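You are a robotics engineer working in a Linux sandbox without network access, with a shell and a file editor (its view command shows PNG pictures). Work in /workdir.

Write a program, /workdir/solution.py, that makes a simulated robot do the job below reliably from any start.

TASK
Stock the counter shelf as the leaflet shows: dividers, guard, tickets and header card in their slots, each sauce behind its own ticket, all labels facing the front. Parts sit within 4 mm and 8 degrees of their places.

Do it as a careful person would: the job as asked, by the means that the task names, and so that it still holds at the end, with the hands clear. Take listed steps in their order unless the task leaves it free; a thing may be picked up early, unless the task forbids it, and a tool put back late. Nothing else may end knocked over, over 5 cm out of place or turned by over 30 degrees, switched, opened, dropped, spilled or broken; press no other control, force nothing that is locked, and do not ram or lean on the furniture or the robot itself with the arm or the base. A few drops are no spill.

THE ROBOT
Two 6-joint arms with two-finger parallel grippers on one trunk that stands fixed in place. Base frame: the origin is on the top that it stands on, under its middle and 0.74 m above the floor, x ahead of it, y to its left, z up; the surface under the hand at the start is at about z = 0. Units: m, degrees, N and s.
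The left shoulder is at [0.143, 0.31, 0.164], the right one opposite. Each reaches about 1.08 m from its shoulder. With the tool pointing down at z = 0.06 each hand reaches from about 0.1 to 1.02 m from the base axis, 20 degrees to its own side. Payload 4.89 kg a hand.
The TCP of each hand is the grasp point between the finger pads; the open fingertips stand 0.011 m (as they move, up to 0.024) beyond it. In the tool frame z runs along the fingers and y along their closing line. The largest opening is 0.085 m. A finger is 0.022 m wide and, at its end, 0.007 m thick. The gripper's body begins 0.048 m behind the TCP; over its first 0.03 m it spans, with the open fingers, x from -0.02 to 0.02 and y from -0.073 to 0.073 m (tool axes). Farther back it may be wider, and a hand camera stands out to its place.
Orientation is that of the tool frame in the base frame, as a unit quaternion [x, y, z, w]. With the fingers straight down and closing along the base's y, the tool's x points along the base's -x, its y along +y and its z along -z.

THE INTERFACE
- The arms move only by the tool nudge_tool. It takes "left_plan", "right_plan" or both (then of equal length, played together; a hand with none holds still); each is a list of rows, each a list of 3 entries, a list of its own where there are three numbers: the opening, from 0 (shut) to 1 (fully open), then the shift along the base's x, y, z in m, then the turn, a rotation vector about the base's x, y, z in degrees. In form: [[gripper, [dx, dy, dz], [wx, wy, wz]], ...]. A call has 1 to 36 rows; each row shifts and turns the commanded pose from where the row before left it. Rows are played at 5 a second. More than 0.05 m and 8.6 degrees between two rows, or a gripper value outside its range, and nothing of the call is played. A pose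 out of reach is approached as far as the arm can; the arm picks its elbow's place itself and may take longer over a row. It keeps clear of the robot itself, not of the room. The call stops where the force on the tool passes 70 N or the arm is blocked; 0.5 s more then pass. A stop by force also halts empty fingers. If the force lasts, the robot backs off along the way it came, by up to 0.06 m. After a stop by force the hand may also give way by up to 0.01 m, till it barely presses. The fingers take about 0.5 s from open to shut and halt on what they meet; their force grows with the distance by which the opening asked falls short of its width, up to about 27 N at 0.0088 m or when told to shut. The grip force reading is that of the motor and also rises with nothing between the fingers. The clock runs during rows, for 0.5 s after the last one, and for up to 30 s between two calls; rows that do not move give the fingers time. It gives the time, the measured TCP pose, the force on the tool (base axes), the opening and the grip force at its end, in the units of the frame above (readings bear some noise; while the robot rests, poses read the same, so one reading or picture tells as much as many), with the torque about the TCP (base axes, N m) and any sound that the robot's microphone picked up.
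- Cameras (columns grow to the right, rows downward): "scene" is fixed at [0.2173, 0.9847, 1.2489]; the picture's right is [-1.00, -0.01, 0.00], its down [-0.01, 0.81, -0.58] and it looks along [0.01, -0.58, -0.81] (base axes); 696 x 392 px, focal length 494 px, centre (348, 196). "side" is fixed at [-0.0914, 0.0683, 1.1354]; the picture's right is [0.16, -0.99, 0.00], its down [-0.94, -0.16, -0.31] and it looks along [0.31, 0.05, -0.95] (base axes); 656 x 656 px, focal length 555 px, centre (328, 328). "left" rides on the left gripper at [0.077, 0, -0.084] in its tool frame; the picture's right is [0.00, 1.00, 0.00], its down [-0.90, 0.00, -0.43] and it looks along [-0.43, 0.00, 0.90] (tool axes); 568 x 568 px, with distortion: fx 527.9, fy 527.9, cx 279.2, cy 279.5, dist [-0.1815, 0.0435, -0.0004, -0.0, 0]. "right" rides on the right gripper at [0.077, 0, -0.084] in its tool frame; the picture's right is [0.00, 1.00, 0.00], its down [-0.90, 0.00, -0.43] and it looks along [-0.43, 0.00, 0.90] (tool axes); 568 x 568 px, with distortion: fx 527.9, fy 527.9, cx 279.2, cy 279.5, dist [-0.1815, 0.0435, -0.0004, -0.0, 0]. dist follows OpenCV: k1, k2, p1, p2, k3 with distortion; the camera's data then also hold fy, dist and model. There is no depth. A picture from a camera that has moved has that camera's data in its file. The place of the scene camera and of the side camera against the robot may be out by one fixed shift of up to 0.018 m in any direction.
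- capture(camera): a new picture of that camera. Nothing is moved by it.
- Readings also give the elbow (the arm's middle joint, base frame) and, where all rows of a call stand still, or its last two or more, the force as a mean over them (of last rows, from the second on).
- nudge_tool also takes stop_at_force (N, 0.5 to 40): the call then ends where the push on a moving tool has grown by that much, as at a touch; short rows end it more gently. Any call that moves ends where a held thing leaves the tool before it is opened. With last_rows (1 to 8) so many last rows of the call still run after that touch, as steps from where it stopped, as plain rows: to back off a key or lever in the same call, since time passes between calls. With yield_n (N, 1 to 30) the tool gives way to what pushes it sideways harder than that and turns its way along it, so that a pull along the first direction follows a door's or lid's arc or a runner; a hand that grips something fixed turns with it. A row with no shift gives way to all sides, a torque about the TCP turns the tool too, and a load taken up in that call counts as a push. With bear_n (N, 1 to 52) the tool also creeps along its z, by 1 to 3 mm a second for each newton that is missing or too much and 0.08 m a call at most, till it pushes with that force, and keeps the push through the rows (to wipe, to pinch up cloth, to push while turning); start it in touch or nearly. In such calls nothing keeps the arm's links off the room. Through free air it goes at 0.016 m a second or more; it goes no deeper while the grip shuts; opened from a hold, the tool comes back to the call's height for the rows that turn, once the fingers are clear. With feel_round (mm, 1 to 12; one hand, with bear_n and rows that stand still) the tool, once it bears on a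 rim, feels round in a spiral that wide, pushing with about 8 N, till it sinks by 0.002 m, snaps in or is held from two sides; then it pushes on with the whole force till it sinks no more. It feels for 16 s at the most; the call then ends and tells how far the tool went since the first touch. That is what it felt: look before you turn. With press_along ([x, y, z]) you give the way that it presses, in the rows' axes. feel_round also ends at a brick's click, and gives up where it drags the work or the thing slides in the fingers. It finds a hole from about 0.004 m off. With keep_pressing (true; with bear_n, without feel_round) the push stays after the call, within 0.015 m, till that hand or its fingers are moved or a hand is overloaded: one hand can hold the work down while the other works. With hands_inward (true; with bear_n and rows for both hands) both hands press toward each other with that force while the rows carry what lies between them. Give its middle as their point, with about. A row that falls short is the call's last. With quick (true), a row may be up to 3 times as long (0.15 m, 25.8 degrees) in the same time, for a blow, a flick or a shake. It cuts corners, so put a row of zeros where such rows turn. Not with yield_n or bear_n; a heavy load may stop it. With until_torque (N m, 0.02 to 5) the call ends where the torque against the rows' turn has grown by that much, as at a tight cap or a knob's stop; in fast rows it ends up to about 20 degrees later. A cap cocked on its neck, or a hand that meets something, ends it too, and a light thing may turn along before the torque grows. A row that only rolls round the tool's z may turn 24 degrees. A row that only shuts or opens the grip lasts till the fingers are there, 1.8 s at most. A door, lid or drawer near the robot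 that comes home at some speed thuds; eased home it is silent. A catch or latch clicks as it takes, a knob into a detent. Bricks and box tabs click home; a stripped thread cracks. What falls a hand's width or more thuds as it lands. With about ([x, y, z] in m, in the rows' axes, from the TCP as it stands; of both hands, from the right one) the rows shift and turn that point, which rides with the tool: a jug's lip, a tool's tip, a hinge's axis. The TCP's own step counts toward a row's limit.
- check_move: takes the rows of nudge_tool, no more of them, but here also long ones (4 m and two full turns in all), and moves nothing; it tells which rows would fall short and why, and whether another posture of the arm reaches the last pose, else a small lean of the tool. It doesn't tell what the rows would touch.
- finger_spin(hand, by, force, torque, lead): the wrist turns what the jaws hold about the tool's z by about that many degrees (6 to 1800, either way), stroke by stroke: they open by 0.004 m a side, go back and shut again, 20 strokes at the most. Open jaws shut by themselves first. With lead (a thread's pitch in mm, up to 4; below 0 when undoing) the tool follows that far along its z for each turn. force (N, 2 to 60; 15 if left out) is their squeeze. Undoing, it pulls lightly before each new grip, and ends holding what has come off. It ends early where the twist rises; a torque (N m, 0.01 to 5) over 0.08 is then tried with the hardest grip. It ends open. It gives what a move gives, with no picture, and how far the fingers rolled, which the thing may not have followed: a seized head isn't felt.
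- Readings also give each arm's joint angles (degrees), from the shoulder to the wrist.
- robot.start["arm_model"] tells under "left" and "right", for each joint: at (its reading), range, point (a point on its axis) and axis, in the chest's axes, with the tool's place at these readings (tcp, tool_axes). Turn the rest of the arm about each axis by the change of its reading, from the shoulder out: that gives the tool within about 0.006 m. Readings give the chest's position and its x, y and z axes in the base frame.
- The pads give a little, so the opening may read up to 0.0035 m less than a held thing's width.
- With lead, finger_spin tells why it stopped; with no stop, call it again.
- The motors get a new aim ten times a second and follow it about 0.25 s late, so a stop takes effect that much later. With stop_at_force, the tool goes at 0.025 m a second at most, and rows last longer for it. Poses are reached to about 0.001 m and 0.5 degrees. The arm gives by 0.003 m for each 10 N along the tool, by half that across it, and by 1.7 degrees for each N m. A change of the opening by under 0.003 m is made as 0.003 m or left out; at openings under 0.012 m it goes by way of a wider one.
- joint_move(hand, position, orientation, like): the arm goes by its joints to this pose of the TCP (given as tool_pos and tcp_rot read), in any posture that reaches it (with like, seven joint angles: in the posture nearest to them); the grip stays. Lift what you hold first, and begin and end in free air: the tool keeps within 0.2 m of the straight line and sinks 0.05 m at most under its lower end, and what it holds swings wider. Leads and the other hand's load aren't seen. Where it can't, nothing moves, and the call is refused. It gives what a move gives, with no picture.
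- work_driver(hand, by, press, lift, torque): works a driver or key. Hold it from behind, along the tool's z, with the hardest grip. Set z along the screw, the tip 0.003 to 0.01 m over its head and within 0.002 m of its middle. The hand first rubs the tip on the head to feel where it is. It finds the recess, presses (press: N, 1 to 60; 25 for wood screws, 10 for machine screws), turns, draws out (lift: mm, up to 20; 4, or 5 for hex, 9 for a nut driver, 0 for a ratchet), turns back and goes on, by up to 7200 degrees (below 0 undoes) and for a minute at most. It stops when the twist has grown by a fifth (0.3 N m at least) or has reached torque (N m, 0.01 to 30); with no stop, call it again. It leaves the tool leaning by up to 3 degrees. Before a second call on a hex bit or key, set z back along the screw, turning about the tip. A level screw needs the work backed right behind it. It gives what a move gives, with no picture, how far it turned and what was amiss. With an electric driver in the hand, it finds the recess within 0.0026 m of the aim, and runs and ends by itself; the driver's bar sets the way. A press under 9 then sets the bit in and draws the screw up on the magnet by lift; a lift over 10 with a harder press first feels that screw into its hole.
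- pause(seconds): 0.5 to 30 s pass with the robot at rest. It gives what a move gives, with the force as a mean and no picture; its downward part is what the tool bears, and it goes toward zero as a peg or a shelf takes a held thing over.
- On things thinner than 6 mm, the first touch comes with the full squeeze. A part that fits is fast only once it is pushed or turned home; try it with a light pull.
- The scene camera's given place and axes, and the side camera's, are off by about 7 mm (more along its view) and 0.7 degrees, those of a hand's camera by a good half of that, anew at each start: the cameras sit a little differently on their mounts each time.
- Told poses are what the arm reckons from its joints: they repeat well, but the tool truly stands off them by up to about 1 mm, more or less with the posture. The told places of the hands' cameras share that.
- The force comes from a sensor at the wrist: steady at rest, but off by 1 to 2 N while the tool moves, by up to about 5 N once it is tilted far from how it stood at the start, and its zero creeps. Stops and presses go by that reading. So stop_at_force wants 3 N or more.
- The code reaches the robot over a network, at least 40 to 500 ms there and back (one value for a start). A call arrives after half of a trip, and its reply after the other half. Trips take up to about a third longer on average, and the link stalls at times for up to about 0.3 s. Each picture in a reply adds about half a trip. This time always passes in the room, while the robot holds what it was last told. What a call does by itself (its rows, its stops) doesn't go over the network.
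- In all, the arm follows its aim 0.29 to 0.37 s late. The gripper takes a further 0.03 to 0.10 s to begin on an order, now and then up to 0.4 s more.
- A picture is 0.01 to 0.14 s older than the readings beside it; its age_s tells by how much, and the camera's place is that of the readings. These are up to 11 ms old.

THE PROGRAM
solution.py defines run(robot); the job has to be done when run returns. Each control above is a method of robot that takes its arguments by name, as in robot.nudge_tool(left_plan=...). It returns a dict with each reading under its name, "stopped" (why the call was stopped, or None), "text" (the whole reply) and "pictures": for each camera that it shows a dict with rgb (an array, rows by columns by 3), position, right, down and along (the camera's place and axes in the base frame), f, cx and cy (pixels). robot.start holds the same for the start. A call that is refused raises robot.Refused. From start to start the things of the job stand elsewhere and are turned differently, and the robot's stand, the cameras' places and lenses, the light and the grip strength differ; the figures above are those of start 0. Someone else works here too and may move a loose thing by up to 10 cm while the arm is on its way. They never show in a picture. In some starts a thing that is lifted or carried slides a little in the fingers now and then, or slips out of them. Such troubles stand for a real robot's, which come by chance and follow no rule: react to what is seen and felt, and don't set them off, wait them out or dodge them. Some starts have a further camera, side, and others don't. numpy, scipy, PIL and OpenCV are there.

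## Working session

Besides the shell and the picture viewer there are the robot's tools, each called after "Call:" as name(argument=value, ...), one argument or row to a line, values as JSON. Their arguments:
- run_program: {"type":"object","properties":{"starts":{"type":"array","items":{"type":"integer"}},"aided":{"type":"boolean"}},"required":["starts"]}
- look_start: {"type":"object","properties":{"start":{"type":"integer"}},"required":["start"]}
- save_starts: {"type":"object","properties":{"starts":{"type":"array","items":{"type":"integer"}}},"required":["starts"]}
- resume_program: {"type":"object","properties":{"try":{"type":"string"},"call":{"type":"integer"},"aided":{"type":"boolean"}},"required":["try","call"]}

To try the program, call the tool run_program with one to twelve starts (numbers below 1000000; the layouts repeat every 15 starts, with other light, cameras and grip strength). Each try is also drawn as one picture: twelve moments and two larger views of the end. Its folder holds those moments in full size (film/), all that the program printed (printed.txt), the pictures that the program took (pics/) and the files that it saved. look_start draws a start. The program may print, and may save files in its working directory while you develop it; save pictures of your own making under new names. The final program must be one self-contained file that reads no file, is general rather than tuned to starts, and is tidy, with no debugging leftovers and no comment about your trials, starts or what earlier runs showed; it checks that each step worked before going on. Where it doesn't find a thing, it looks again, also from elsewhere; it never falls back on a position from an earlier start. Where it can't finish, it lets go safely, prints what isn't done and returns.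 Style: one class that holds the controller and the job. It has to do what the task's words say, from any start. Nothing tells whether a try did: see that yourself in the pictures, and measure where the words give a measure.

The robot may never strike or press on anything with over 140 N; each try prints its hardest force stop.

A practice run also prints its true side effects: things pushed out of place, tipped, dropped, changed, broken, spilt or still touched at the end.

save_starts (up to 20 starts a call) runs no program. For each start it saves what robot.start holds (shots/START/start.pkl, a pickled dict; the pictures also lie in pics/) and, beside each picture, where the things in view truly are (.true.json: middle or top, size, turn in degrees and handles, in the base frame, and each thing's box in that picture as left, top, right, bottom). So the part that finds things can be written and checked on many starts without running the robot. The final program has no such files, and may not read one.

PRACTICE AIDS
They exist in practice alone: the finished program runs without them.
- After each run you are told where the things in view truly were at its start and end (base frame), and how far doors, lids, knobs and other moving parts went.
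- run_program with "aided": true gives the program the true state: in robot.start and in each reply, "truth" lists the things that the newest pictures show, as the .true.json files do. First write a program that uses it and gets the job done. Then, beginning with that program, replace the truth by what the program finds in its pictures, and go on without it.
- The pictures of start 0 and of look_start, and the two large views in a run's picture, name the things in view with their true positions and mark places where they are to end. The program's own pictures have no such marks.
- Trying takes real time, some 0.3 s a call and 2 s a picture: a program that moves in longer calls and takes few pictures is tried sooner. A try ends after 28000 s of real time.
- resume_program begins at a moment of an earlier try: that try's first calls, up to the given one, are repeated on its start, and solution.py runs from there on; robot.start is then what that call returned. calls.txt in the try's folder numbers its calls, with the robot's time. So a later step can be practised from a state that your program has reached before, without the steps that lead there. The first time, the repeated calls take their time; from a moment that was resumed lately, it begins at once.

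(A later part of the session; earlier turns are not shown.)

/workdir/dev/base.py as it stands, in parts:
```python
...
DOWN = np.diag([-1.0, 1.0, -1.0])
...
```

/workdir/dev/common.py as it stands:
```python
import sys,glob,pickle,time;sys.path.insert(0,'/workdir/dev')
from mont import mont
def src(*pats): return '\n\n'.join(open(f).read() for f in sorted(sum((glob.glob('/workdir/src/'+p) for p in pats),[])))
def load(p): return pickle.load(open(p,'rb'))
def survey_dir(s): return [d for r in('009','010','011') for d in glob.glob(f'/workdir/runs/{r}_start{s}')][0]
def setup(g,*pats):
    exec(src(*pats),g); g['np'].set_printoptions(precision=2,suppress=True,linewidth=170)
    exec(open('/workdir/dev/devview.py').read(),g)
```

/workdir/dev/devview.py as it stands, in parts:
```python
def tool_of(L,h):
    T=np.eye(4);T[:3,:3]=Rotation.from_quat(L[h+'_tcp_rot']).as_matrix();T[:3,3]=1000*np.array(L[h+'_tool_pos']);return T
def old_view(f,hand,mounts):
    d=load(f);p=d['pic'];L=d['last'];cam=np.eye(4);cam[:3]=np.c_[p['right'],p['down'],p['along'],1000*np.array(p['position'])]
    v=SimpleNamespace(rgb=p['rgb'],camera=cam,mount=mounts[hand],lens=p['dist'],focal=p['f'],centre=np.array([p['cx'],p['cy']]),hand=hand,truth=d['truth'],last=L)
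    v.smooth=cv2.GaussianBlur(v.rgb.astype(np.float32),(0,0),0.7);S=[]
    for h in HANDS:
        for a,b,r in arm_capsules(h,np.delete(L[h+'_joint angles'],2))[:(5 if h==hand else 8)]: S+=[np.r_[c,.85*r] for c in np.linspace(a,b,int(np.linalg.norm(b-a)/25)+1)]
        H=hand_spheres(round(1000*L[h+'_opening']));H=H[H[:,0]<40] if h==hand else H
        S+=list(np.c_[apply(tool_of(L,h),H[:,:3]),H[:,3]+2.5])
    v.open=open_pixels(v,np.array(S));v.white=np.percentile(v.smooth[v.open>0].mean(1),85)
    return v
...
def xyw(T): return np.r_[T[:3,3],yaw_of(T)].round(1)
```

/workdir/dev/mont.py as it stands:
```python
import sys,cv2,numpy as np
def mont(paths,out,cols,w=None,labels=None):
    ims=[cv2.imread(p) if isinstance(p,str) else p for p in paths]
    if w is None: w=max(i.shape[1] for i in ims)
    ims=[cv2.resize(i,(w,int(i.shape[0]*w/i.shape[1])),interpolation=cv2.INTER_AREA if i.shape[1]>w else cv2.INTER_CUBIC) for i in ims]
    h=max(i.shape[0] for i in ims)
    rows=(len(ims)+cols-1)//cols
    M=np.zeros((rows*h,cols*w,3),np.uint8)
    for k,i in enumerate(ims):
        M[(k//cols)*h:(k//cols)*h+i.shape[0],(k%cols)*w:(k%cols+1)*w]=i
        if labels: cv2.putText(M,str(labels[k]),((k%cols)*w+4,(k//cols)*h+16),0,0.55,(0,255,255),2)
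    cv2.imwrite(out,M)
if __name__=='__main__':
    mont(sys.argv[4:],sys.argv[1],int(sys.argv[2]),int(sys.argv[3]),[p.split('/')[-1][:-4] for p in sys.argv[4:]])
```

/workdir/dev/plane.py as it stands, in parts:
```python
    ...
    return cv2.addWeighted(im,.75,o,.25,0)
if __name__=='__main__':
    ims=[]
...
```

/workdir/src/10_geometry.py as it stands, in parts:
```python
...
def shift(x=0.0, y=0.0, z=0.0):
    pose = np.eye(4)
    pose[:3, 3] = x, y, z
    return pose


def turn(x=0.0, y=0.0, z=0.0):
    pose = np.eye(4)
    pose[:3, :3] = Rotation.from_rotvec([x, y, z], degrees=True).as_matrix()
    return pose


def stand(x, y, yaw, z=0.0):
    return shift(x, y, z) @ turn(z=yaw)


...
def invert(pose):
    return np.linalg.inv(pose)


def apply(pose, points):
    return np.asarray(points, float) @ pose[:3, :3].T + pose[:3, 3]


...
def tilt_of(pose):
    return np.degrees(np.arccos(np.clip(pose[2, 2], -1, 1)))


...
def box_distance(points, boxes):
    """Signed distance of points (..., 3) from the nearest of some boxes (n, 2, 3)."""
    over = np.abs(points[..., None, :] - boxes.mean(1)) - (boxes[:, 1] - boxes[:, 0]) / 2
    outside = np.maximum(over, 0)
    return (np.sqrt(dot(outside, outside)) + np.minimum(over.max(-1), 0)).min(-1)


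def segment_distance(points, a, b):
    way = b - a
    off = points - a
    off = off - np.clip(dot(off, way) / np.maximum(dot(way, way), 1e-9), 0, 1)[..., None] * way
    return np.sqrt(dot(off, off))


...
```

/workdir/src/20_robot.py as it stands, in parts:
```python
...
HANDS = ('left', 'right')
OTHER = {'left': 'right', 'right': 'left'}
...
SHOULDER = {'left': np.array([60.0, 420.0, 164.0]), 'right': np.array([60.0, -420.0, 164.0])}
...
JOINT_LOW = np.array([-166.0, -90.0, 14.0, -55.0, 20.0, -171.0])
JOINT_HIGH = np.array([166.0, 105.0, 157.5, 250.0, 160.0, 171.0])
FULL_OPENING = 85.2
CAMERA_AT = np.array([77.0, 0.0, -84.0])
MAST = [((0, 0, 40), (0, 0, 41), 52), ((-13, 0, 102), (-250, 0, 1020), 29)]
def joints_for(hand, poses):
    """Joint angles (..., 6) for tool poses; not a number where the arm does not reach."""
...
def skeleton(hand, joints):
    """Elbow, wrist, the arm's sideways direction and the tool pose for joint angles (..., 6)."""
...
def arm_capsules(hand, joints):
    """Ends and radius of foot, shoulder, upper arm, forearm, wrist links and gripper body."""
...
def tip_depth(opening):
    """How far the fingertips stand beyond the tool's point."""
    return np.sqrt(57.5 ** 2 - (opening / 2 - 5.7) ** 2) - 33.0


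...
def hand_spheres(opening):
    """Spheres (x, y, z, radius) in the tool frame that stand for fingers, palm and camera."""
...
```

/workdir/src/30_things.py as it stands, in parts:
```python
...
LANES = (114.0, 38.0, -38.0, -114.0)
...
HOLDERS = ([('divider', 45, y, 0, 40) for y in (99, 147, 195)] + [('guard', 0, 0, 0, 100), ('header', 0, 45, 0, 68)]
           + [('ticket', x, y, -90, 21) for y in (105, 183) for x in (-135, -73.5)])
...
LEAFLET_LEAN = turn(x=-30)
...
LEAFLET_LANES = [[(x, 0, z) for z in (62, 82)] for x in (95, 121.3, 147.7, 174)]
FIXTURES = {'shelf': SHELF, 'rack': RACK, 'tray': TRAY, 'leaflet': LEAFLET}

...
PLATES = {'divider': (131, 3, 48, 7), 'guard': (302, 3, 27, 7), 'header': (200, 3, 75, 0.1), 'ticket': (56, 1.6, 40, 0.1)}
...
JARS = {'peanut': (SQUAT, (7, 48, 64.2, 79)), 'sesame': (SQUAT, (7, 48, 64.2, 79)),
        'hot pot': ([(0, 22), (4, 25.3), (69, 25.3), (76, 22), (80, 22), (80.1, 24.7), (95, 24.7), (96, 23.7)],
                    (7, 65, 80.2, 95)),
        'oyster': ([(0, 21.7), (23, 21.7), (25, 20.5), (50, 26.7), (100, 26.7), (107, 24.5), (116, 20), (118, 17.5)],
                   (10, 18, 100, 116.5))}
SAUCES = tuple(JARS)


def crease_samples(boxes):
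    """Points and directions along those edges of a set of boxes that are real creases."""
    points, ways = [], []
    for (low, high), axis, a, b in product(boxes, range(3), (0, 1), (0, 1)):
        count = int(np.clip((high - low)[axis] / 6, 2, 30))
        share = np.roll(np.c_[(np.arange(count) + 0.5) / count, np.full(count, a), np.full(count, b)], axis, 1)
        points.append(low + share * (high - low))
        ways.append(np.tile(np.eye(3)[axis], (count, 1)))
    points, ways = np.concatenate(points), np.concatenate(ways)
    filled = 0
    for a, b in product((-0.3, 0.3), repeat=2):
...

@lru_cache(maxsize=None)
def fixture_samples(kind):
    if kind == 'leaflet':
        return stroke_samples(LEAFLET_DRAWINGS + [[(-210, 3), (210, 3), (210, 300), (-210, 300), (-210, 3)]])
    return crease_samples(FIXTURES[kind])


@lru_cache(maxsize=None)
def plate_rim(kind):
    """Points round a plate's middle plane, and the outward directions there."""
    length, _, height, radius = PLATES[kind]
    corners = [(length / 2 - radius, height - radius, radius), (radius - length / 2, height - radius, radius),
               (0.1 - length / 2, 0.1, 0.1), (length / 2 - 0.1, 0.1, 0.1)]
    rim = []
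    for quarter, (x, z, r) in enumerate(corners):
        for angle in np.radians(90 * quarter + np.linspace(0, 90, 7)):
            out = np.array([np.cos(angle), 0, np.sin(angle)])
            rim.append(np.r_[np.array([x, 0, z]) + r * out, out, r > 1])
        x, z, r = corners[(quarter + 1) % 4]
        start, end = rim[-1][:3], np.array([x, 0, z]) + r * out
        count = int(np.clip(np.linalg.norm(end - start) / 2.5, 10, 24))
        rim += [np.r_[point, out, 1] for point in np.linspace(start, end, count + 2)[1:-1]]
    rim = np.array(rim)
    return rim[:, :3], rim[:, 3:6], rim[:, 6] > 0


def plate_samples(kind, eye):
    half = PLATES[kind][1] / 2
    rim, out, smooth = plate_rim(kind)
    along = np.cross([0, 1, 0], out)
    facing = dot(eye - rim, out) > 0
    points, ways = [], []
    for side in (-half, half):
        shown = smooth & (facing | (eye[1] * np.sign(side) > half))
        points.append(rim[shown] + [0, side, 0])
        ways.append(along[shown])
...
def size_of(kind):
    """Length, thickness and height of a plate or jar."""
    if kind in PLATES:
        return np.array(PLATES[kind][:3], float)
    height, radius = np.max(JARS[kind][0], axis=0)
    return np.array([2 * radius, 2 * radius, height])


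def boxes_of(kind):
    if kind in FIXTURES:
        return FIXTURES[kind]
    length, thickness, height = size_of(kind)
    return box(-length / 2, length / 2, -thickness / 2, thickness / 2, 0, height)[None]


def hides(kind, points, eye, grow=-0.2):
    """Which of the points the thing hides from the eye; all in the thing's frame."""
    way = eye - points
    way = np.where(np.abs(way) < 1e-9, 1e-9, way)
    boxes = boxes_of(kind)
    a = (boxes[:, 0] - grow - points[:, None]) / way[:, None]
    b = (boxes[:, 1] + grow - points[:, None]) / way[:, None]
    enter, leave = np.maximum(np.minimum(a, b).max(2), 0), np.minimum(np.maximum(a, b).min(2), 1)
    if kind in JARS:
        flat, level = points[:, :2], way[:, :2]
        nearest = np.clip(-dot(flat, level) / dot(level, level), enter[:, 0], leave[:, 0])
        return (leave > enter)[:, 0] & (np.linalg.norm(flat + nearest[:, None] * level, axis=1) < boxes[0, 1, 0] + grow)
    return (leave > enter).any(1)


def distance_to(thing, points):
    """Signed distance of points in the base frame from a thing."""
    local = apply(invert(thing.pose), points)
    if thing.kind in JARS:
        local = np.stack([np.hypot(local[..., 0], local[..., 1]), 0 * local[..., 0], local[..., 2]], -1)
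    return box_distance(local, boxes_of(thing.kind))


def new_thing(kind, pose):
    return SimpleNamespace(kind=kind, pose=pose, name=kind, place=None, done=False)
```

```bash
cd /workdir; cat >> src/20_robot.py <<'E'


def arm_spheres(hand, joints):
    """Spheres (..., 33, 4) along an arm: 4 for its base, 17 for the long links, then the wrist."""
    spheres = [np.concatenate([a + share * (b - a), np.full(a.shape[:-1] + (1,), radius)], -1)
               for (a, b, radius), count in zip(arm_capsules(hand, joints), (1, 2, 1, 9, 8, 4, 3, 5))
               for share in np.linspace(0, 1, count)]
    return np.stack(spheres, -2)


def carry(poses, spheres):
    """Spheres of the tool frame, for each of some tool poses, in the base frame."""
    centres = spheres[:, :3] @ np.swapaxes(poses[..., :3, :3], -1, -2) + poses[..., None, :3, 3]
    return np.concatenate([centres, np.broadcast_to(spheres[:, 3:], centres.shape[:-1] + (1,))], -1)


def raised(joints, share):
    """The posture that lies this share of the way up to the high one, with the tool turned the same."""
    lean, elbow = share * (HIGH - joints[1:3])
    return joints + [0, lean, elbow, lean + elbow, 0, 0]


def joint_line(a, b, step=2.5):
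    return np.linspace(a, b, int(np.abs(b - a).max() / step) + 2)[1:]
E
python3 - <<'E'
p='/workdir/src/20_robot.py';s=open(p).read()
s=s.replace("FULL_OPENING = 85.2\n","HIGH = np.array([-12.0, 72.0])\nPARKED = np.array([100.0, -15.0, 40.0, 25.0, 90.0, 0.0])\nFULL_OPENING = 85.2\n")
open(p,'w').write(s)
p='/workdir/src/30_things.py';s=open(p).read()
s=s.replace('''def new_thing(kind, pose):''','''@lru_cache(maxsize=None)
def thing_spheres(kind):
    """Spheres that fill a jar, or that line a plate's rim."""
    length, thickness, height = size_of(kind)
    if kind in JARS:
        foot = [(21 * np.cos(a), 21 * np.sin(a), 4, 4) for a in np.arange(10) * np.pi / 5]
        return np.array(foot + [(0, 0, z, length / 2) for z in np.linspace(length / 2, height - length / 2, 4)])
    rim = [(x, 0, z) for x in np.linspace(-length / 2, length / 2, int(length / 14) + 1) for z in (0, height)]
    rim += [(x, 0, z) for x in (-length / 2, length / 2) for z in np.linspace(0, height, 5)[1:-1]]
    return np.c_[rim, np.full(len(rim), thickness / 2)]


def grasps_of(kind):
    """Tool poses in a thing's frame that hold it well, and how much each is to be avoided."""
    length, width, height = size_of(kind)
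    grasps, costs = [], []
    if kind in PLATES:
        for offset, tilt, flip in product(GRIP_OFFSETS[kind], range(-45, 46, 9), (0, 180)):
            tip = height - GRIP_DEPTH[kind] + 11 * abs(np.sin(np.radians(tilt)))
            grasps.append(shift(offset, 0, tip) @ turn(y=tilt) @ turn(z=flip) @ DOWN @ shift(z=-tip_depth(width)))
            costs.append(abs(tilt) / 5 + 25 * abs(offset) / length)
    else:
        for yaw, tilt in product(range(0, 360, 10), (-30, -20, -10, 0, 10, 20, 30, 45)):
            middle = shift(z=height - GRIP_DEPTH[kind])
            grasps.append(middle @ turn(z=yaw) @ turn(y=tilt) @ DOWN @ shift(z=11 - tip_depth(width)))
            costs.append(abs(tilt) / 5)
    return np.array(grasps), np.array(costs)


def opening_for(kind):
    """The opening with which the fingers go round a thing."""
    return 16 if kind in PLATES else round(size_of(kind)[1]) + 12


def new_thing(kind, pose):''')
s=s.replace('''SAUCES = tuple(JARS)
''','''SAUCES = tuple(JARS)

# How far below its top the fingertips reach on a plate, or the pads bear on a jar.
GRIP_DEPTH = {'divider': 26, 'guard': 13.5, 'header': 32, 'ticket': 16, 'peanut': 8, 'sesame': 8, 'hot pot': 8, 'oyster': 20}
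GRIP_OFFSETS = {'divider': (0, -15, 15, -30, 30), 'guard': (0, -20, 20, -38, 38), 'header': (0, -25, 25, -50, 50),
                'ticket': (0, -8, 8, -16, 16)}
# Places in the shelf's frame, and how far a thing sinks between the first rim and its place.
DIVIDER_PLACES = [stand(0, y, 0, 50) for y in (76, 0, -76)]
GUARD_PLACE = stand(-68.9, 0, -90, 50)
HEADER_PLACE = stand(72.35, 0, -90, 150.3)
TICKET_PLACES = [stand(-102.7, y, -90, 8) for y in LANES]
JAR_PLACES = [[stand(x, y, -90, 50) for x in (29, -29)] for y in LANES]
''')
open(p,'w').write(s)
E
cat > src/60_class.py <<'E'
# ---------------------------------------------------------------- the controller and the job

TIGHT, ROOMY = 1.5, 22.0


class Stocker:
    def __init__(self, robot):
        self.robot = robot
        self.reply = robot.start
        self.aim = {hand: self.tool(hand) for hand in HANDS}
        self.grip = dict.fromkeys(HANDS, FULL_OPENING)
        self.mount = {hand: np.zeros(6) for hand in HANDS}
        self.load = dict.fromkeys(HANDS)
        self.things = []
        self.shelf = None

    # ---- readings

    def tool(self, hand):
        pose = shift(*1000 * np.array(self.reply[hand + '_tool_pos']))
        pose[:3, :3] = Rotation.from_quat(self.reply[hand + '_tcp_rot']).as_matrix()
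        return pose

    def joints(self, hand):
        return np.delete(self.reply[hand + '_joint angles'], 2)

    def opening(self, hand):
        return 1000 * self.reply[hand + '_opening']

    def force(self, hand):
        return np.array(self.reply[hand + '_contact_force'])
E
cat > src/62_plan.py <<'E'
    # ---- planning

    def room(self, hand, joints, opening, load=None, skip=(), idle=None):
        """The least room, in mm, that an arm has in each of some postures (n, 6). load is a thing
        and its grasp, skip are things to ignore, idle is the other arm's posture."""
        room = (TIGHT + 4 * np.minimum(joints - JOINT_LOW, JOINT_HIGH - joints)).min(1)
        valid = room > 0
        room[~valid] = -100
        if not valid.any():
            return room
        joints, other = joints[valid], OTHER[hand]
        idle = self.joints(other) if idle is None else idle
        tool = hand_spheres(round(opening))
        if load:
            tool = np.r_[tool, carry(invert(load[1]), thing_spheres(load[0].kind))]
            skip = (*skip, load[0])
        spheres = np.concatenate([arm_spheres(hand, joints), carry(skeleton(hand, joints)[3], tool)], 1)
        centres, radii = spheres[..., :3], spheres[..., 3]
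        gaps = np.minimum(centres[..., 2] - radii, 40)
        if self.shelf:
            gaps = np.minimum(gaps, box_distance(apply(invert(self.shelf.pose), centres), BEYOND) - radii)
        gaps[:, :4] = 40
        for thing in self.things:
            if not any(thing is skipped for skipped in skip):
                middle, extent = bounds_of(thing.kind)
                off = centres - apply(thing.pose, middle)
                near = dot(off, off) < (extent + radii + gaps) ** 2
                near[:, :3] = False
                gaps[near] = np.minimum(gaps[near], distance_to(thing, centres[near]) - radii[near])
        gaps[:, 3] *= 8
        gaps[:, 4:33] -= 3
        hanging = skeleton(other, idle)[3]
        capsules = MAST + arm_capsules(other, idle) + [(hanging[:3, 3], apply(hanging, [20, 0, -90]), 75)]
        own = [(a[:, None], b[:, None], radius) for a, b, radius in arm_capsules(hand, joints)]
        for first, (a, b, radius) in [(4, c) for c in capsules] + [(21, c) for c in own[:4]] + [(30, own[4])]:
            apart = segment_distance(centres[:, first:], np.array(a, float), np.array(b, float))
            gaps[:, first:] = np.minimum(gaps[:, first:], 2 * (apart - radius - radii[:, first:]) - 4)
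        room[valid] = np.minimum(room[valid], gaps.min(1))
        return room

    def way_up(self, hand, pose, **setting):
        """Postures straight up from a pose, as far as it takes to have room."""
        joints = joints_for(hand, shift(z=12) @ np.array([shift(z=z) @ pose for z in range(-12, 260, 12)]))
        room = self.room(hand, joints, **setting)
        bare = self.room(hand, joints, **{**setting, 'load': None, 'skip': setting['load'][:1]}) if setting['load'] else room
        count = np.argmax(np.r_[False, bare[1:] < min(bare[0], TIGHT) - 1, True])
        return joints[:np.argmax(np.minimum(room[:count], ROOMY) - 0.02 * np.arange(count)) + 1]

    def route(self, hand, start, goal, **setting):
        """Postures from one pose to another: straight up, across with room, straight down; or None."""
        up, down = self.way_up(hand, start, **setting), self.way_up(hand, goal, **setting)[::-1]
        across = self.crossing(hand, up[-1], down[0], **setting)
        return None if across is None else np.concatenate([up, across, down[1:]])

    def crossing(self, hand, a, b, **setting):
        """Postures from one to another, raised as far as it takes to have room; or None."""
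        ends = self.room(hand, np.array([a, b]), **setting)
        best, most = None, min(ends[0] - 1, TIGHT) if ends[1] > 0 else np.inf
        for share, late in ((0, 0), (0.12, 0), (0.25, 0), (0.5, 0), (0.5, 1), (1, 0), (1, 1)):
            corners = [a, raised(a, share), raised(b, share), b]
            if late:
                swing = np.r_[corners[2][0], raised(corners[1], share)[1:]]
                corners[2:2] = [raised(corners[1], share), swing]
            joints = np.concatenate([joint_line(*pair) for pair in zip(corners, corners[1:])])
            room = self.room(hand, joints, **setting).min()
            if room > most:
                best, most = joints, room + 2
            if room >= min(*ends - 1, ROOMY - 4):
                break
        return best

    def parking(self, hand):
        """The upright posture that is turned as far out of the way as the things round the foot allow."""
        swing = joint_line(np.r_[self.joints(hand)[0], PARKED[1:]], PARKED)
        housing = arm_spheres(hand, swing)[:, 3]
        gaps = np.min([distance_to(thing, housing[:, :3]) - housing[:, 3] for thing in self.things], 0)
        free = np.argmax(np.r_[gaps < min(gaps[0], 1), True])
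        return swing[max(free - 1 - 4 * (free < len(swing)), 0)]

    def fitting_grasps(self, hand, thing, pose, grasps, idle):
        """The room that a hand has with each grasp of a thing at a pose, and just above it."""
        setting = dict(opening=opening_for(thing.kind), skip=(thing,), idle=idle)
        room = self.room(hand, joints_for(hand, pose @ grasps), **setting)
        fits = room > TIGHT
        above = self.room(hand, joints_for(hand, shift(z=50) @ pose @ grasps[fits]), **setting)
        room[fits] = np.minimum(room[fits], above)
        return room

    def plan_carry(self, thing, start, goal, hands=HANDS):
        """The best hand and grasp to take a thing from one pose to another, or None."""
        grasps, costs = grasps_of(thing.kind)
        options = []
        for hand in hands:
            idle = self.parking(OTHER[hand])
            room = self.fitting_grasps(hand, thing, goal, grasps, idle)
            fits = room > TIGHT
            room[fits] = np.minimum(room[fits], self.fitting_grasps(hand, thing, start, grasps[fits], idle))
            away = np.linalg.norm((start[:3, 3] - SHOULDER[hand])[:2]) / 200
            options += [(costs[k] + away + 30 / room[k], hand, grasps[k], idle) for k in np.flatnonzero(room > TIGHT)]
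        tried = dict.fromkeys(HANDS, 0)
        for cost, hand, grasp, idle in sorted(options, key=lambda option: option[0]):
            tried[hand] += 1
            setting = dict(opening=opening_for(thing.kind), idle=idle)
            if tried[hand] <= 5 \
                    and self.route(hand, start @ grasp, goal @ grasp, load=(thing, grasp), **setting) is not None \
                    and self.route(hand, self.tool(hand), start @ grasp, load=None, skip=(thing,), **setting) is not None:
                return SimpleNamespace(hand=hand, grasp=grasp, goal=goal, cost=cost)
        return None
E
python3 - <<'E'
p='/workdir/src/30_things.py';s=open(p).read()
s=s.replace('''FIXTURES = {''','''# Round the shelf, the arms keep out of the room behind the counter and off the tops beside it.
BEYOND = np.array([box(405, 2000, -2000, 2000, 0, 2000), box(-2000, 2000, 600, 2000, 0, 290),
                   box(-2000, 2000, -600, -2000, 0, 290)])
FIXTURES = {''')
s=s.replace('''def hides(kind''','''@lru_cache(maxsize=None)
def bounds_of(kind):
    """Middle and radius of a ball round a thing."""
    low, high = boxes_of(kind).min((0, 1)), boxes_of(kind).max((0, 1))
    return (low + high) / 2, np.linalg.norm(high - low) / 2


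def hides(kind''')
open(p,'w').write(s)
E
cat > dev/offline.py <<'E'
import sys;sys.path.insert(0,'/workdir/dev')
from common import *
setup(globals(),'[0-4]*.py','60*.py','62*.py')
def world(s):
    w=load(f'/workdir/dev/w{s}.pkl');S=Stocker(SimpleNamespace(start=dict(w['last'])));F=w['fix']
    if s==10: F['leaflet']=stand(550,-480,-90)@LEAFLET_LEAN
    S.things=[new_thing(k,p) for k,p in F.items()];S.shelf=S.things[0];H=F['shelf'];job=[]
    pl=DIVIDER_PLACES+[GUARD_PLACE,HEADER_PLACE]+TICKET_PLACES
    for (k,x,y,a,_),p in zip(HOLDERS,pl):
        t=new_thing(k,F['rack']@stand(x,y,a,8));t.place=H@p;job.append(t)
    J=[]
    for t in w['truth']:
        for k in SAUCES:
            if k in t['name'] and 'small' in t['name']: J.append(new_thing(k,stand(*1000*np.array(t['centre'][:2]),t['yaw'],4)))
    cells=[apply(F['tray'],[x,y,4]) for x in(-78,0,78) for y in(-78,0,78)];free=[c for c in cells if min(np.linalg.norm(c-j.pose[:3,3]) for j in J)>30]
    oy=[j for j in J if j.kind=='oyster'][0];c=min(free,key=lambda c:apply(invert(F['tray']),c)[1]);J.append(new_thing('oyster',stand(c[0],c[1],77*s,4)))
    for n,k in list(enumerate(SAUCES))[::-1]:
        for j,p in zip([j for j in J if j.kind==k],JAR_PLACES[n]): j.place=H@p;job.append(j)
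    S.things+=job
    return S,job
def put(S,h,q):
    T=skeleton(h,q)[3];S.reply[h+'_joint angles']=np.insert(q,2,0);S.reply[h+'_tool_pos']=T[:3,3]/1000;S.reply[h+'_tcp_rot']=Rotation.from_matrix(T[:3,:3]).as_quat()
if __name__=='__main__':
  for s in map(int,sys.argv[1:]):
    S,job=world(s);t0=time.time();o=f'{s}: park {S.parking("left")[0]:.0f} {S.parking("right")[0]:.0f} '
    for grp in(job[:5],job[5:9],job[9:]):
        while grp:
            for t in grp:
                for h in HANDS: put(S,h,S.parking(h))
                p=S.plan_carry(t,t.pose,t.place)
                if p: break
            if p:
                o+=f'{t.kind[:3]}:{p.hand[0]}{180-tilt_of(p.grasp):.0f}({p.cost:.0f}) ';put(S,p.hand,joints_for(p.hand,shift(z=100)@t.place@p.grasp))
            else: t=grp[0];o+=f'\033[0m{t.kind[:3]}:FAIL@{xyw(t.pose)[[0,1,3]].round()} '
            t.pose=t.place;grp[:]=[g for g in grp if g is not t]
    print(o,round(time.time()-t0),flush=True)
E
(python3 dev/offline.py 0 1 2 3 4 5 6 7 > /tmp/c1.txt 2>&1 &  python3 dev/offline.py 8 9 10 11 12 13 14 > /tmp/c2.txt 2>&1; wait); cat /tmp/c1.txt /tmp/c2.txt
```

```text
0: park 100 100 div:r0(5) div:r0(4) div:r0(4) hea:r9(5) gua:l0(14) [0mtic:FAIL@[  87. -216.  -82.] [0mtic:FAIL@[ 148. -207.  -82.] [0mtic:FAIL@[  76. -138.  -82.] [0mtic:FAIL@[ 137. -130.  -82.] oys:l0(3) oys:l0(3) hot:r0(14) hot:l0(5) ses:l0(6) ses:l0(4) pea:l0(7) pea:l0(4)  10
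1: park 100 100 div:r0(5) div:r0(4) div:r0(4) hea:r0(3) gua:r0(11) [0mtic:FAIL@[ 200. -375.  -72.] [0mtic:FAIL@[ 258. -356.  -72.] [0mtic:FAIL@[ 176. -300.  -72.] [0mtic:FAIL@[ 234. -282.  -72.] oys:l0(4) oys:l0(3) hot:l10(8) hot:l0(6) ses:l0(6) ses:l0(5) pea:l0(6) pea:l0(4)  10
2: park 100 100 div:r0(4) div:r0(4) div:r0(4) hea:l0(5) gua:l0(14) [0mtic:FAIL@[  73. -208.  -91.] [0mtic:FAIL@[ 134. -210.  -91.] [0mtic:FAIL@[  75. -130.  -91.] [0mtic:FAIL@[ 136. -132.  -91.] oys:l0(3) oys:l0(4) hot:r10(11) hot:l0(5) ses:l0(6) ses:l0(4) pea:l0(7) pea:l0(5)  10
3: park 100 100 div:r0(5) div:r0(4) div:r0(4) hea:r0(3) gua:r0(11) [0mtic:FAIL@[ 220. -224. -106.] [0mtic:FAIL@[ 279. -241. -106.] [0mtic:FAIL@[ 242. -149. -106.] [0mtic:FAIL@[ 301. -166. -106.] oys:l0(4) oys:l0(4) hot:l10(8) hot:l0(6) ses:l0(6) ses:l0(5) pea:l0(6) pea:l0(5)  9
4: park 100 100 div:r0(5) div:r0(4) div:r0(7) hea:r0(3) gua:r0(13) [0mtic:FAIL@[ 152. -212. -100.] [0mtic:FAIL@[ 213. -223. -100.] [0mtic:FAIL@[ 166. -135. -100.] [0mtic:FAIL@[ 227. -146. -100.] oys:l0(3) oys:l0(3) hot:l10(8) hot:l0(6) ses:l0(6) ses:l0(4) pea:l0(6) pea:l0(4)  9
5: park 100 100 div:r0(5) div:r0(4) div:r0(4) hea:r0(3) gua:r0(12) [0mtic:FAIL@[ 200. -436.  -70.] [0mtic:FAIL@[ 258. -414.  -70.] [0mtic:FAIL@[ 173. -363.  -70.] [0mtic:FAIL@[ 230. -341.  -70.] oys:l0(3) oys:l0(4) hot:l10(8) hot:l0(6) ses:r0(9) ses:l0(4) pea:l0(6) pea:l0(4)  9
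6: park 100 100 div:r0(4) div:r0(4) div:r0(4) hea:r0(4) gua:r0(11) [0mtic:FAIL@[ 155. -368.  -86.] [0mtic:FAIL@[ 216. -364.  -86.] [0mtic:FAIL@[ 149. -291.  -86.] [0mtic:FAIL@[ 210. -286.  -86.] oys:l0(3) oys:l0(3) hot:l10(8) hot:l0(6) ses:r0(9) ses:l0(4) pea:l0(5) pea:l0(4)  8
7: park 100 100 div:r0(5) div:r0(4) div:r0(4) hea:r0(3) gua:r0(11) [0mtic:FAIL@[ 217. -422. -104.] [0mtic:FAIL@[ 277. -437. -104.] [0mtic:FAIL@[ 236. -346. -104.] [0mtic:FAIL@[ 296. -361. -104.] oys:l0(3) oys:l0(4) hot:l10(8) hot:l0(6) ses:r0(8) ses:l0(4) pea:l0(5) pea:r0(7)  6
8: park 100 100 div:r0(5) div:r0(4) div:r0(4) hea:r0(3) gua:r0(11) [0mtic:FAIL@[ 193. -371.  -94.] [0mtic:FAIL@[ 254. -374.  -94.] [0mtic:FAIL@[ 197. -293.  -94.] [0mtic:FAIL@[ 259. -297.  -94.] oys:l0(3) oys:l0(3) hot:l10(8) hot:l0(6) ses:r0(9) ses:l0(4) pea:r0(8) pea:l0(4)  11
9: park 100 100 div:r0(5) div:r0(4) div:r0(4) hea:r0(3) gua:r0(11) [0mtic:FAIL@[ 179. -373.  -93.] [0mtic:FAIL@[ 240. -376.  -93.] [0mtic:FAIL@[ 184. -295.  -93.] [0mtic:FAIL@[ 245. -298.  -93.] oys:l0(3) oys:l0(3) hot:l10(8) hot:l0(6) ses:r0(9) ses:l0(4) pea:l0(6) pea:l0(4)  10
10: park 100 100 div:r0(5) div:r0(4) div:r0(4) hea:r0(2) gua:r0(11) [0mtic:FAIL@[ 200. -423. -103.] [0mtic:FAIL@[ 260. -437. -103.] [0mtic:FAIL@[ 216. -347. -103.] [0mtic:FAIL@[ 276. -360. -103.] oys:l0(3) oys:l0(3) hot:l10(8) hot:l0(6) ses:r0(8) ses:l0(4) pea:l0(6) pea:l10(6)  10
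11: park 100 100 div:r0(5) div:r0(4) div:r0(4) hea:r0(3) gua:r0(11) [0mtic:FAIL@[ 216. -303.  -91.] [0mtic:FAIL@[ 277. -303.  -91.] [0mtic:FAIL@[ 216. -225.  -91.] [0mtic:FAIL@[ 278. -225.  -91.] oys:l0(3) oys:l0(3) hot:l10(8) hot:l0(6) ses:r0(9) ses:l0(4) pea:l0(6) pea:l0(4)  10
12: park 100 100 div:r0(5) div:r0(4) div:r0(4) hea:r0(2) gua:r0(11) [0mtic:FAIL@[ 224. -362. -104.] [0mtic:FAIL@[ 284. -377. -104.] [0mtic:FAIL@[ 243. -286. -104.] [0mtic:FAIL@[ 303. -301. -104.] oys:l0(3) oys:l0(3) hot:l10(8) hot:l0(6) ses:l0(6) ses:l0(4) pea:r0(8) pea:l0(4)  9
13: park 100 100 div:r0(5) div:r0(4) div:r0(5) hea:r0(2) gua:r0(11) [0mtic:FAIL@[ 183. -453.  -86.] [0mtic:FAIL@[ 245. -448.  -86.] [0mtic:FAIL@[ 178. -375.  -86.] [0mtic:FAIL@[ 240. -371.  -86.] oys:l0(3) oys:l0(3) hot:l10(8) hot:l0(6) ses:r0(8) ses:l0(4) pea:l0(6) pea:l10(6)  9
14: park 100 100 div:r0(5) div:r0(4) div:r0(4) hea:r9(5) gua:l0(14) [0mtic:FAIL@[ 218. -348.  -65.] [0mtic:FAIL@[ 274. -322.  -65.] [0mtic:FAIL@[ 186. -277.  -65.] [0mtic:FAIL@[ 242. -251.  -65.] oys:l0(4) oys:l0(4) hot:l10(8) hot:l0(6) ses:l0(7) ses:l0(5) pea:l0(6) pea:l0(5)  9
```

```bash
cd /workdir; sed -i "s/'ticket': 16, 'peanut'/'ticket': 12, 'peanut'/; s/return 16 if kind in PLATES/return 14 if kind in PLATES/" src/30_things.py; sed -i 's/\\033\[0m//' dev/offline.py
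(python3 dev/offline.py 0 1 2 3 4 5 6 7 > /tmp/c1.txt 2>&1 &  python3 dev/offline.py 8 9 10 11 12 13 14 > /tmp/c2.txt 2>&1; wait); cat /tmp/c1.txt /tmp/c2.txt | sed 's/div.*gua/gua/; s/oys.*//'
```

```text
0: park 100 100 gua:l0(14) tic:l9(14) tic:l0(12) tic:r0(10) tic:r0(11) 
1: park 100 100 gua:r0(12) tic:l9(19) tic:l0(13) tic:l0(13) tic:r9(12) 
2: park 100 100 gua:l0(14) tic:l9(14) tic:l0(12) tic:r0(11) tic:r0(11) 
3: park 100 100 gua:r0(12) tic:r0(10) tic:r0(10) tic:r0(11) tic:r0(11) 
4: park 100 100 gua:r0(13) tic:l0(12) tic:r0(10) tic:r0(11) tic:r0(11) 
5: park 100 100 gua:r0(12) tic:l0(17) tic:r9(12) tic:l0(13) tic:FAIL@[ 173. -363.  -70.] 
6: park 100 100 gua:r0(12) tic:l0(13) tic:l0(13) tic:l0(13) tic:FAIL@[ 155. -368.  -86.] 
7: park 100 100 gua:r0(12) tic:l0(13) tic:l0(13) tic:l0(13) tic:r0(10) 
8: park 100 100 gua:r0(12) tic:l9(15) tic:l0(13) tic:l0(13) tic:r0(10) 
9: park 100 100 gua:r0(12) tic:l9(19) tic:l0(13) tic:l0(13) tic:r9(12) 
10: park 100 100 gua:r0(12) tic:l9(19) tic:l0(13) tic:l0(13) tic:r9(12) 
11: park 100 100 gua:r0(12) tic:l0(13) tic:r0(10) tic:r0(10) tic:r0(11) 
12: park 100 100 gua:r0(12) tic:l0(13) tic:r9(12) tic:r9(12) tic:r0(10) 
13: park 100 100 gua:r0(12) tic:l0(14) tic:l0(13) tic:FAIL@[ 183. -453.  -86.] tic:FAIL@[ 178. -375.  -86.] 
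14: park 100 100 gua:l0(15) tic:l0(13) tic:r0(10) tic:l0(13) tic:r0(10) 
```

```bash
cd /workdir; cat > /tmp/d.py <<'E'
exec(open('/workdir/dev/offline.py').read().split("if __name__")[0])
for s,i in((5,7),(6,5),(13,5),(13,7),(1,7),(9,7),(9,5)):
    S,job=world(s)
    for t in job[:5]+[job[6],job[8]]: t.pose=t.place
    t=job[i];print(s,t.kind,xyw(t.pose))
    for h in HANDS:
      for q1 in (60,100,140):
        idle=PARKED.copy();idle[0]=q1;o=''
        for flip in(0,180):
          o+=' | '
          for tilt in range(-63,64,9):
            G=np.array([shift(off,0,40-12+11*abs(np.sin(np.radians(tilt))))@turn(y=tilt)@turn(z=flip)@DOWN@shift(z=-24.3) for off in(-18,-8,0,8,18)])
            r=S.fitting_grasps(h,t,t.pose,G,idle).max();o+=f'{max(r,-99):4.0f}'
        print(h[0],q1,o)
        if h=='right': break
    o=''
    for flip in(0,180):
          o+=' | '
          for tilt in range(-63,64,9):
            G=np.array([shift(off,0,40-12+11*abs(np.sin(np.radians(tilt))))@turn(y=tilt)@turn(z=flip)@DOWN@shift(z=-24.3) for off in(-18,-8,0,8,18)])
            r=S.fitting_grasps('left',t,t.place,G,PARKED).max();o+=f'{max(r,-99):4.0f}'
    print('place',o)
E
python3 /tmp/d.py
```

```text
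5 ticket [ 172.8 -362.6    8.   -69.6]
l 60  |  -14   5  20  20  14  -3  -9 -19 -24 -20 -25 -99 -99 -99 -99 |  -99 -99 -99 -99 -99 -99 -99 -99 -99 -99 -99 -99 -99 -99 -99
l 100  |  -14   5  20  20  15  -3  -9 -19 -24 -20 -25 -99 -99 -99 -99 |  -99 -99 -99 -99 -99 -99 -99 -99 -99 -99 -99 -99 -99 -99 -99
l 140  |  -14   5  20  20  15  -3  -9 -19 -24 -20 -25 -99 -99 -99 -99 |  -99 -99 -99 -99 -99 -99 -99 -99 -99 -99 -99 -99 -99 -99 -99
r 60  |   12  19   4 -99 -99 -99 -99 -99 -99 -99 -99 -99 -99 -99 -67 |  -18 -16  -1 -99 -99 -99 -99 -99 -99 -99 -99 -99 -99 -99 -99
place  |  -51  -8  -6  -5  -1   2   3   3   3   2  -1  -5  -6  -6  -7 |  -51  -8  -6  -5  -1   2   3   3   3   2  -1  -5  -6  -6  -7
6 ticket [ 155.1 -368.4    8.   -85.5]
l 60  |  -46 -26   1  -1  -4  -7 -10 -27 -45 -55 -99 -99 -99 -99 -99 |  -99 -26   1  -1  -4  -7 -10 -27 -45 -55 -99 -99 -99 -99 -99
l 100  |  -46 -26   1  -1  -4  -7 -10 -27 -45 -55 -99 -99 -99 -99 -99 |  -99 -26   1  -1  -4  -7 -10 -27 -45 -55 -99 -99 -99 -99 -99
l 140  |  -46 -26   1  -1  -4  -7 -10 -27 -45 -55 -99 -99 -99 -99 -99 |  -99 -26   1  -1  -4  -7 -10 -27 -45 -55 -99 -99 -99 -99 -99
r 60  |    5   4   1  -1 -99 -99 -99 -99 -99 -99 -99 -99 -99 -99 -99 |    5   4   1  -1 -99 -99 -99 -99 -99 -99 -99 -99 -99 -99 -99
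place  |  -99 -99 -99 -99  -1   2   3   3   3   2  -1  -5  -6  -6  -6 |  -99 -99 -99 -99  -1   2   3   3   3   2  -1  -5  -6  -6 -16
13 ticket [ 183.3 -452.7    8.   -86.2]
l 60  |  -67 -42 -22 -20 -26 -24 -17  -3 -25 -99 -99 -99 -99 -99 -99 |  -99 -42 -22 -20 -26 -24 -17  -3 -25 -99 -99 -99 -99 -99 -99
l 100  |  -67 -42 -22 -20 -26 -24 -17  -3 -25 -99 -99 -99 -99 -99 -99 |  -99 -42 -22 -20 -26 -24 -17  -3 -25 -99 -99 -99 -99 -99 -99
l 140  |  -67 -42 -22 -20 -26 -24 -17  -3 -25 -99 -99 -99 -99 -99 -99 |  -99 -42 -22 -20 -26 -24 -17  -3 -25 -99 -99 -99 -99 -99 -99
r 60  |  -99 -99 -99 -99 -99 -99 -99 -99 -99 -99 -99 -84 -41  -6 -10 |  -99 -99 -99 -99 -99 -99 -99 -99 -99 -99 -99 -99 -99 -99 -99
place  |  -33 -10  -7  -7  -2   2   3   3   3   2  -1  -5  -6  -6  -6 |  -33 -14  -6  -5  -1   2   3   3   3   2  -1  -5  -6  -6 -16
13 ticket [ 178.1 -374.8    8.   -86.2]
l 60  |  -63 -35   2  20  20  20   1  -7 -20 -26 -99 -99 -99 -99 -99 |  -63 -35   2  20  20  20   1  -7 -20 -26 -99 -99 -99 -99 -99
l 100  |  -63 -35   2  20  20  20   1  -7 -20 -26 -99 -99 -99 -99 -99 |  -63 -35   2  20  20  20   1  -7 -20 -26 -99 -99 -99 -99 -99
l 140  |  -63 -35   2  20  20  20   1  -7 -20 -26 -99 -99 -99 -99 -99 |  -63 -35   2  20  20  20   1  -7 -20 -26 -99 -99 -99 -99 -99
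r 60  |   12  20  17   3 -99 -99 -99 -99 -99 -99 -99 -99 -99 -99 -99 |    1  -1   8   3 -99 -99 -99 -99 -99 -99 -99 -99 -99 -99 -99
place  |  -55 -46 -12  -5  -1   2   3   3   3   2  -1  -5  -6  -6  -7 |  -55 -46 -12  -5  -1   2   3   3   3   2  -1  -5  -6  -6  -7
1 ticket [ 175.8 -300.5    8.   -72.3]
l 60  |  -25  -2  18  20  20  20  19  18  19  19  19  12 -99 -99 -99 |  -99 -99 -99 -99 -99 -99 -99 -99 -99 -99 -99 -99 -99 -99 -99
l 100  |  -25  -2  18  20  20  20  19  18  19  19  19  12 -99 -99 -99 |  -99 -99 -99 -99 -99 -99 -99 -99 -99 -99 -99 -99 -99 -99 -99
l 140  |  -25  -2  18  20  20  20  19  18  19  19  19  12 -99 -99 -99 |  -99 -99 -99 -99 -99 -99 -99 -99 -99 -99 -99 -99 -99 -99 -99
r 60  |   12  20  20  20  15   2 -99 -99 -99 -99 -99 -99 -99 -99 -99 |   11  10  17  20  15   2 -99 -99 -99 -99 -99 -99 -99 -99 -99
place  |  -16  -6  -6  -5  -1   2   3   3   3   2  -1  -5  -6  -6  -7 |   -6  -6  -6  -5  -1   2   3   3   3   2  -1  -5  -6  -6  -7
9 ticket [ 183.6 -295.     8.   -93.3]
l 60  |  -59 -38   6  20  20  20  19  18  19  19  19   9 -99 -99 -99 |  -59 -38   6  20  20  20  19  18  19  19  19   9 -99 -99 -99
l 100  |  -59 -38   6  20  20  20  19  18  19  19  19   9 -99 -99 -99 |  -59 -38   6  20  20  20  19  18  19  19  19   9 -99 -99 -99
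l 140  |  -59 -38   6  20  20  20  19  18  19  19  19   9 -99 -99 -99 |  -59 -38   6  20  20  20  19  18  19  19  19   9 -99 -99 -99
r 60  |   12  19  20  20  20  18   2 -99 -99 -99 -99 -99 -99 -99 -99 |   19  19  20  20  20  18   2 -99 -99 -99 -99 -99 -99 -99 -99
place  |  -51  -9  -6  -5  -1   2   3   3   3   2  -1  -5  -6  -6  -7 |  -51  -9  -6  -5  -1   2   3   3   3   2  -1  -5  -6  -6  -7
9 ticket [ 179.1 -372.8    8.   -93.3]
l 60  |  -54 -32   5  19  19  19  19  -3 -10 -22 -99 -99 -99 -99 -99 |  -54 -32   5  19  19  19  19  -3 -10 -22 -99 -99 -99 -99 -99
l 100  |  -54 -32   5  19  19  19  19  -3 -10 -22 -99 -99 -99 -99 -99 |  -54 -32   5  19  19  19  19  -3 -10 -22 -99 -99 -99 -99 -99
l 140  |  -54 -32   5  19  19  19  19  -3 -10 -22 -99 -99 -99 -99 -99 |  -54 -32   5  19  19  19  19  -3 -10 -22 -99 -99 -99 -99 -99
r 60  |   12  15  17  12 -99 -99 -99 -99 -99 -99 -99 -99 -99 -99 -99 |    9  11  13  12 -99 -99 -99 -99 -99 -99 -99 -99 -99 -99 -99
place  |  -99 -99 -99 -99  -3   2   3   3   3   2  -1  -5  -6  -6  -6 |  -99 -99 -99 -99  -1   2   3   3   3   2  -1  -5  -6  -6 -16
```

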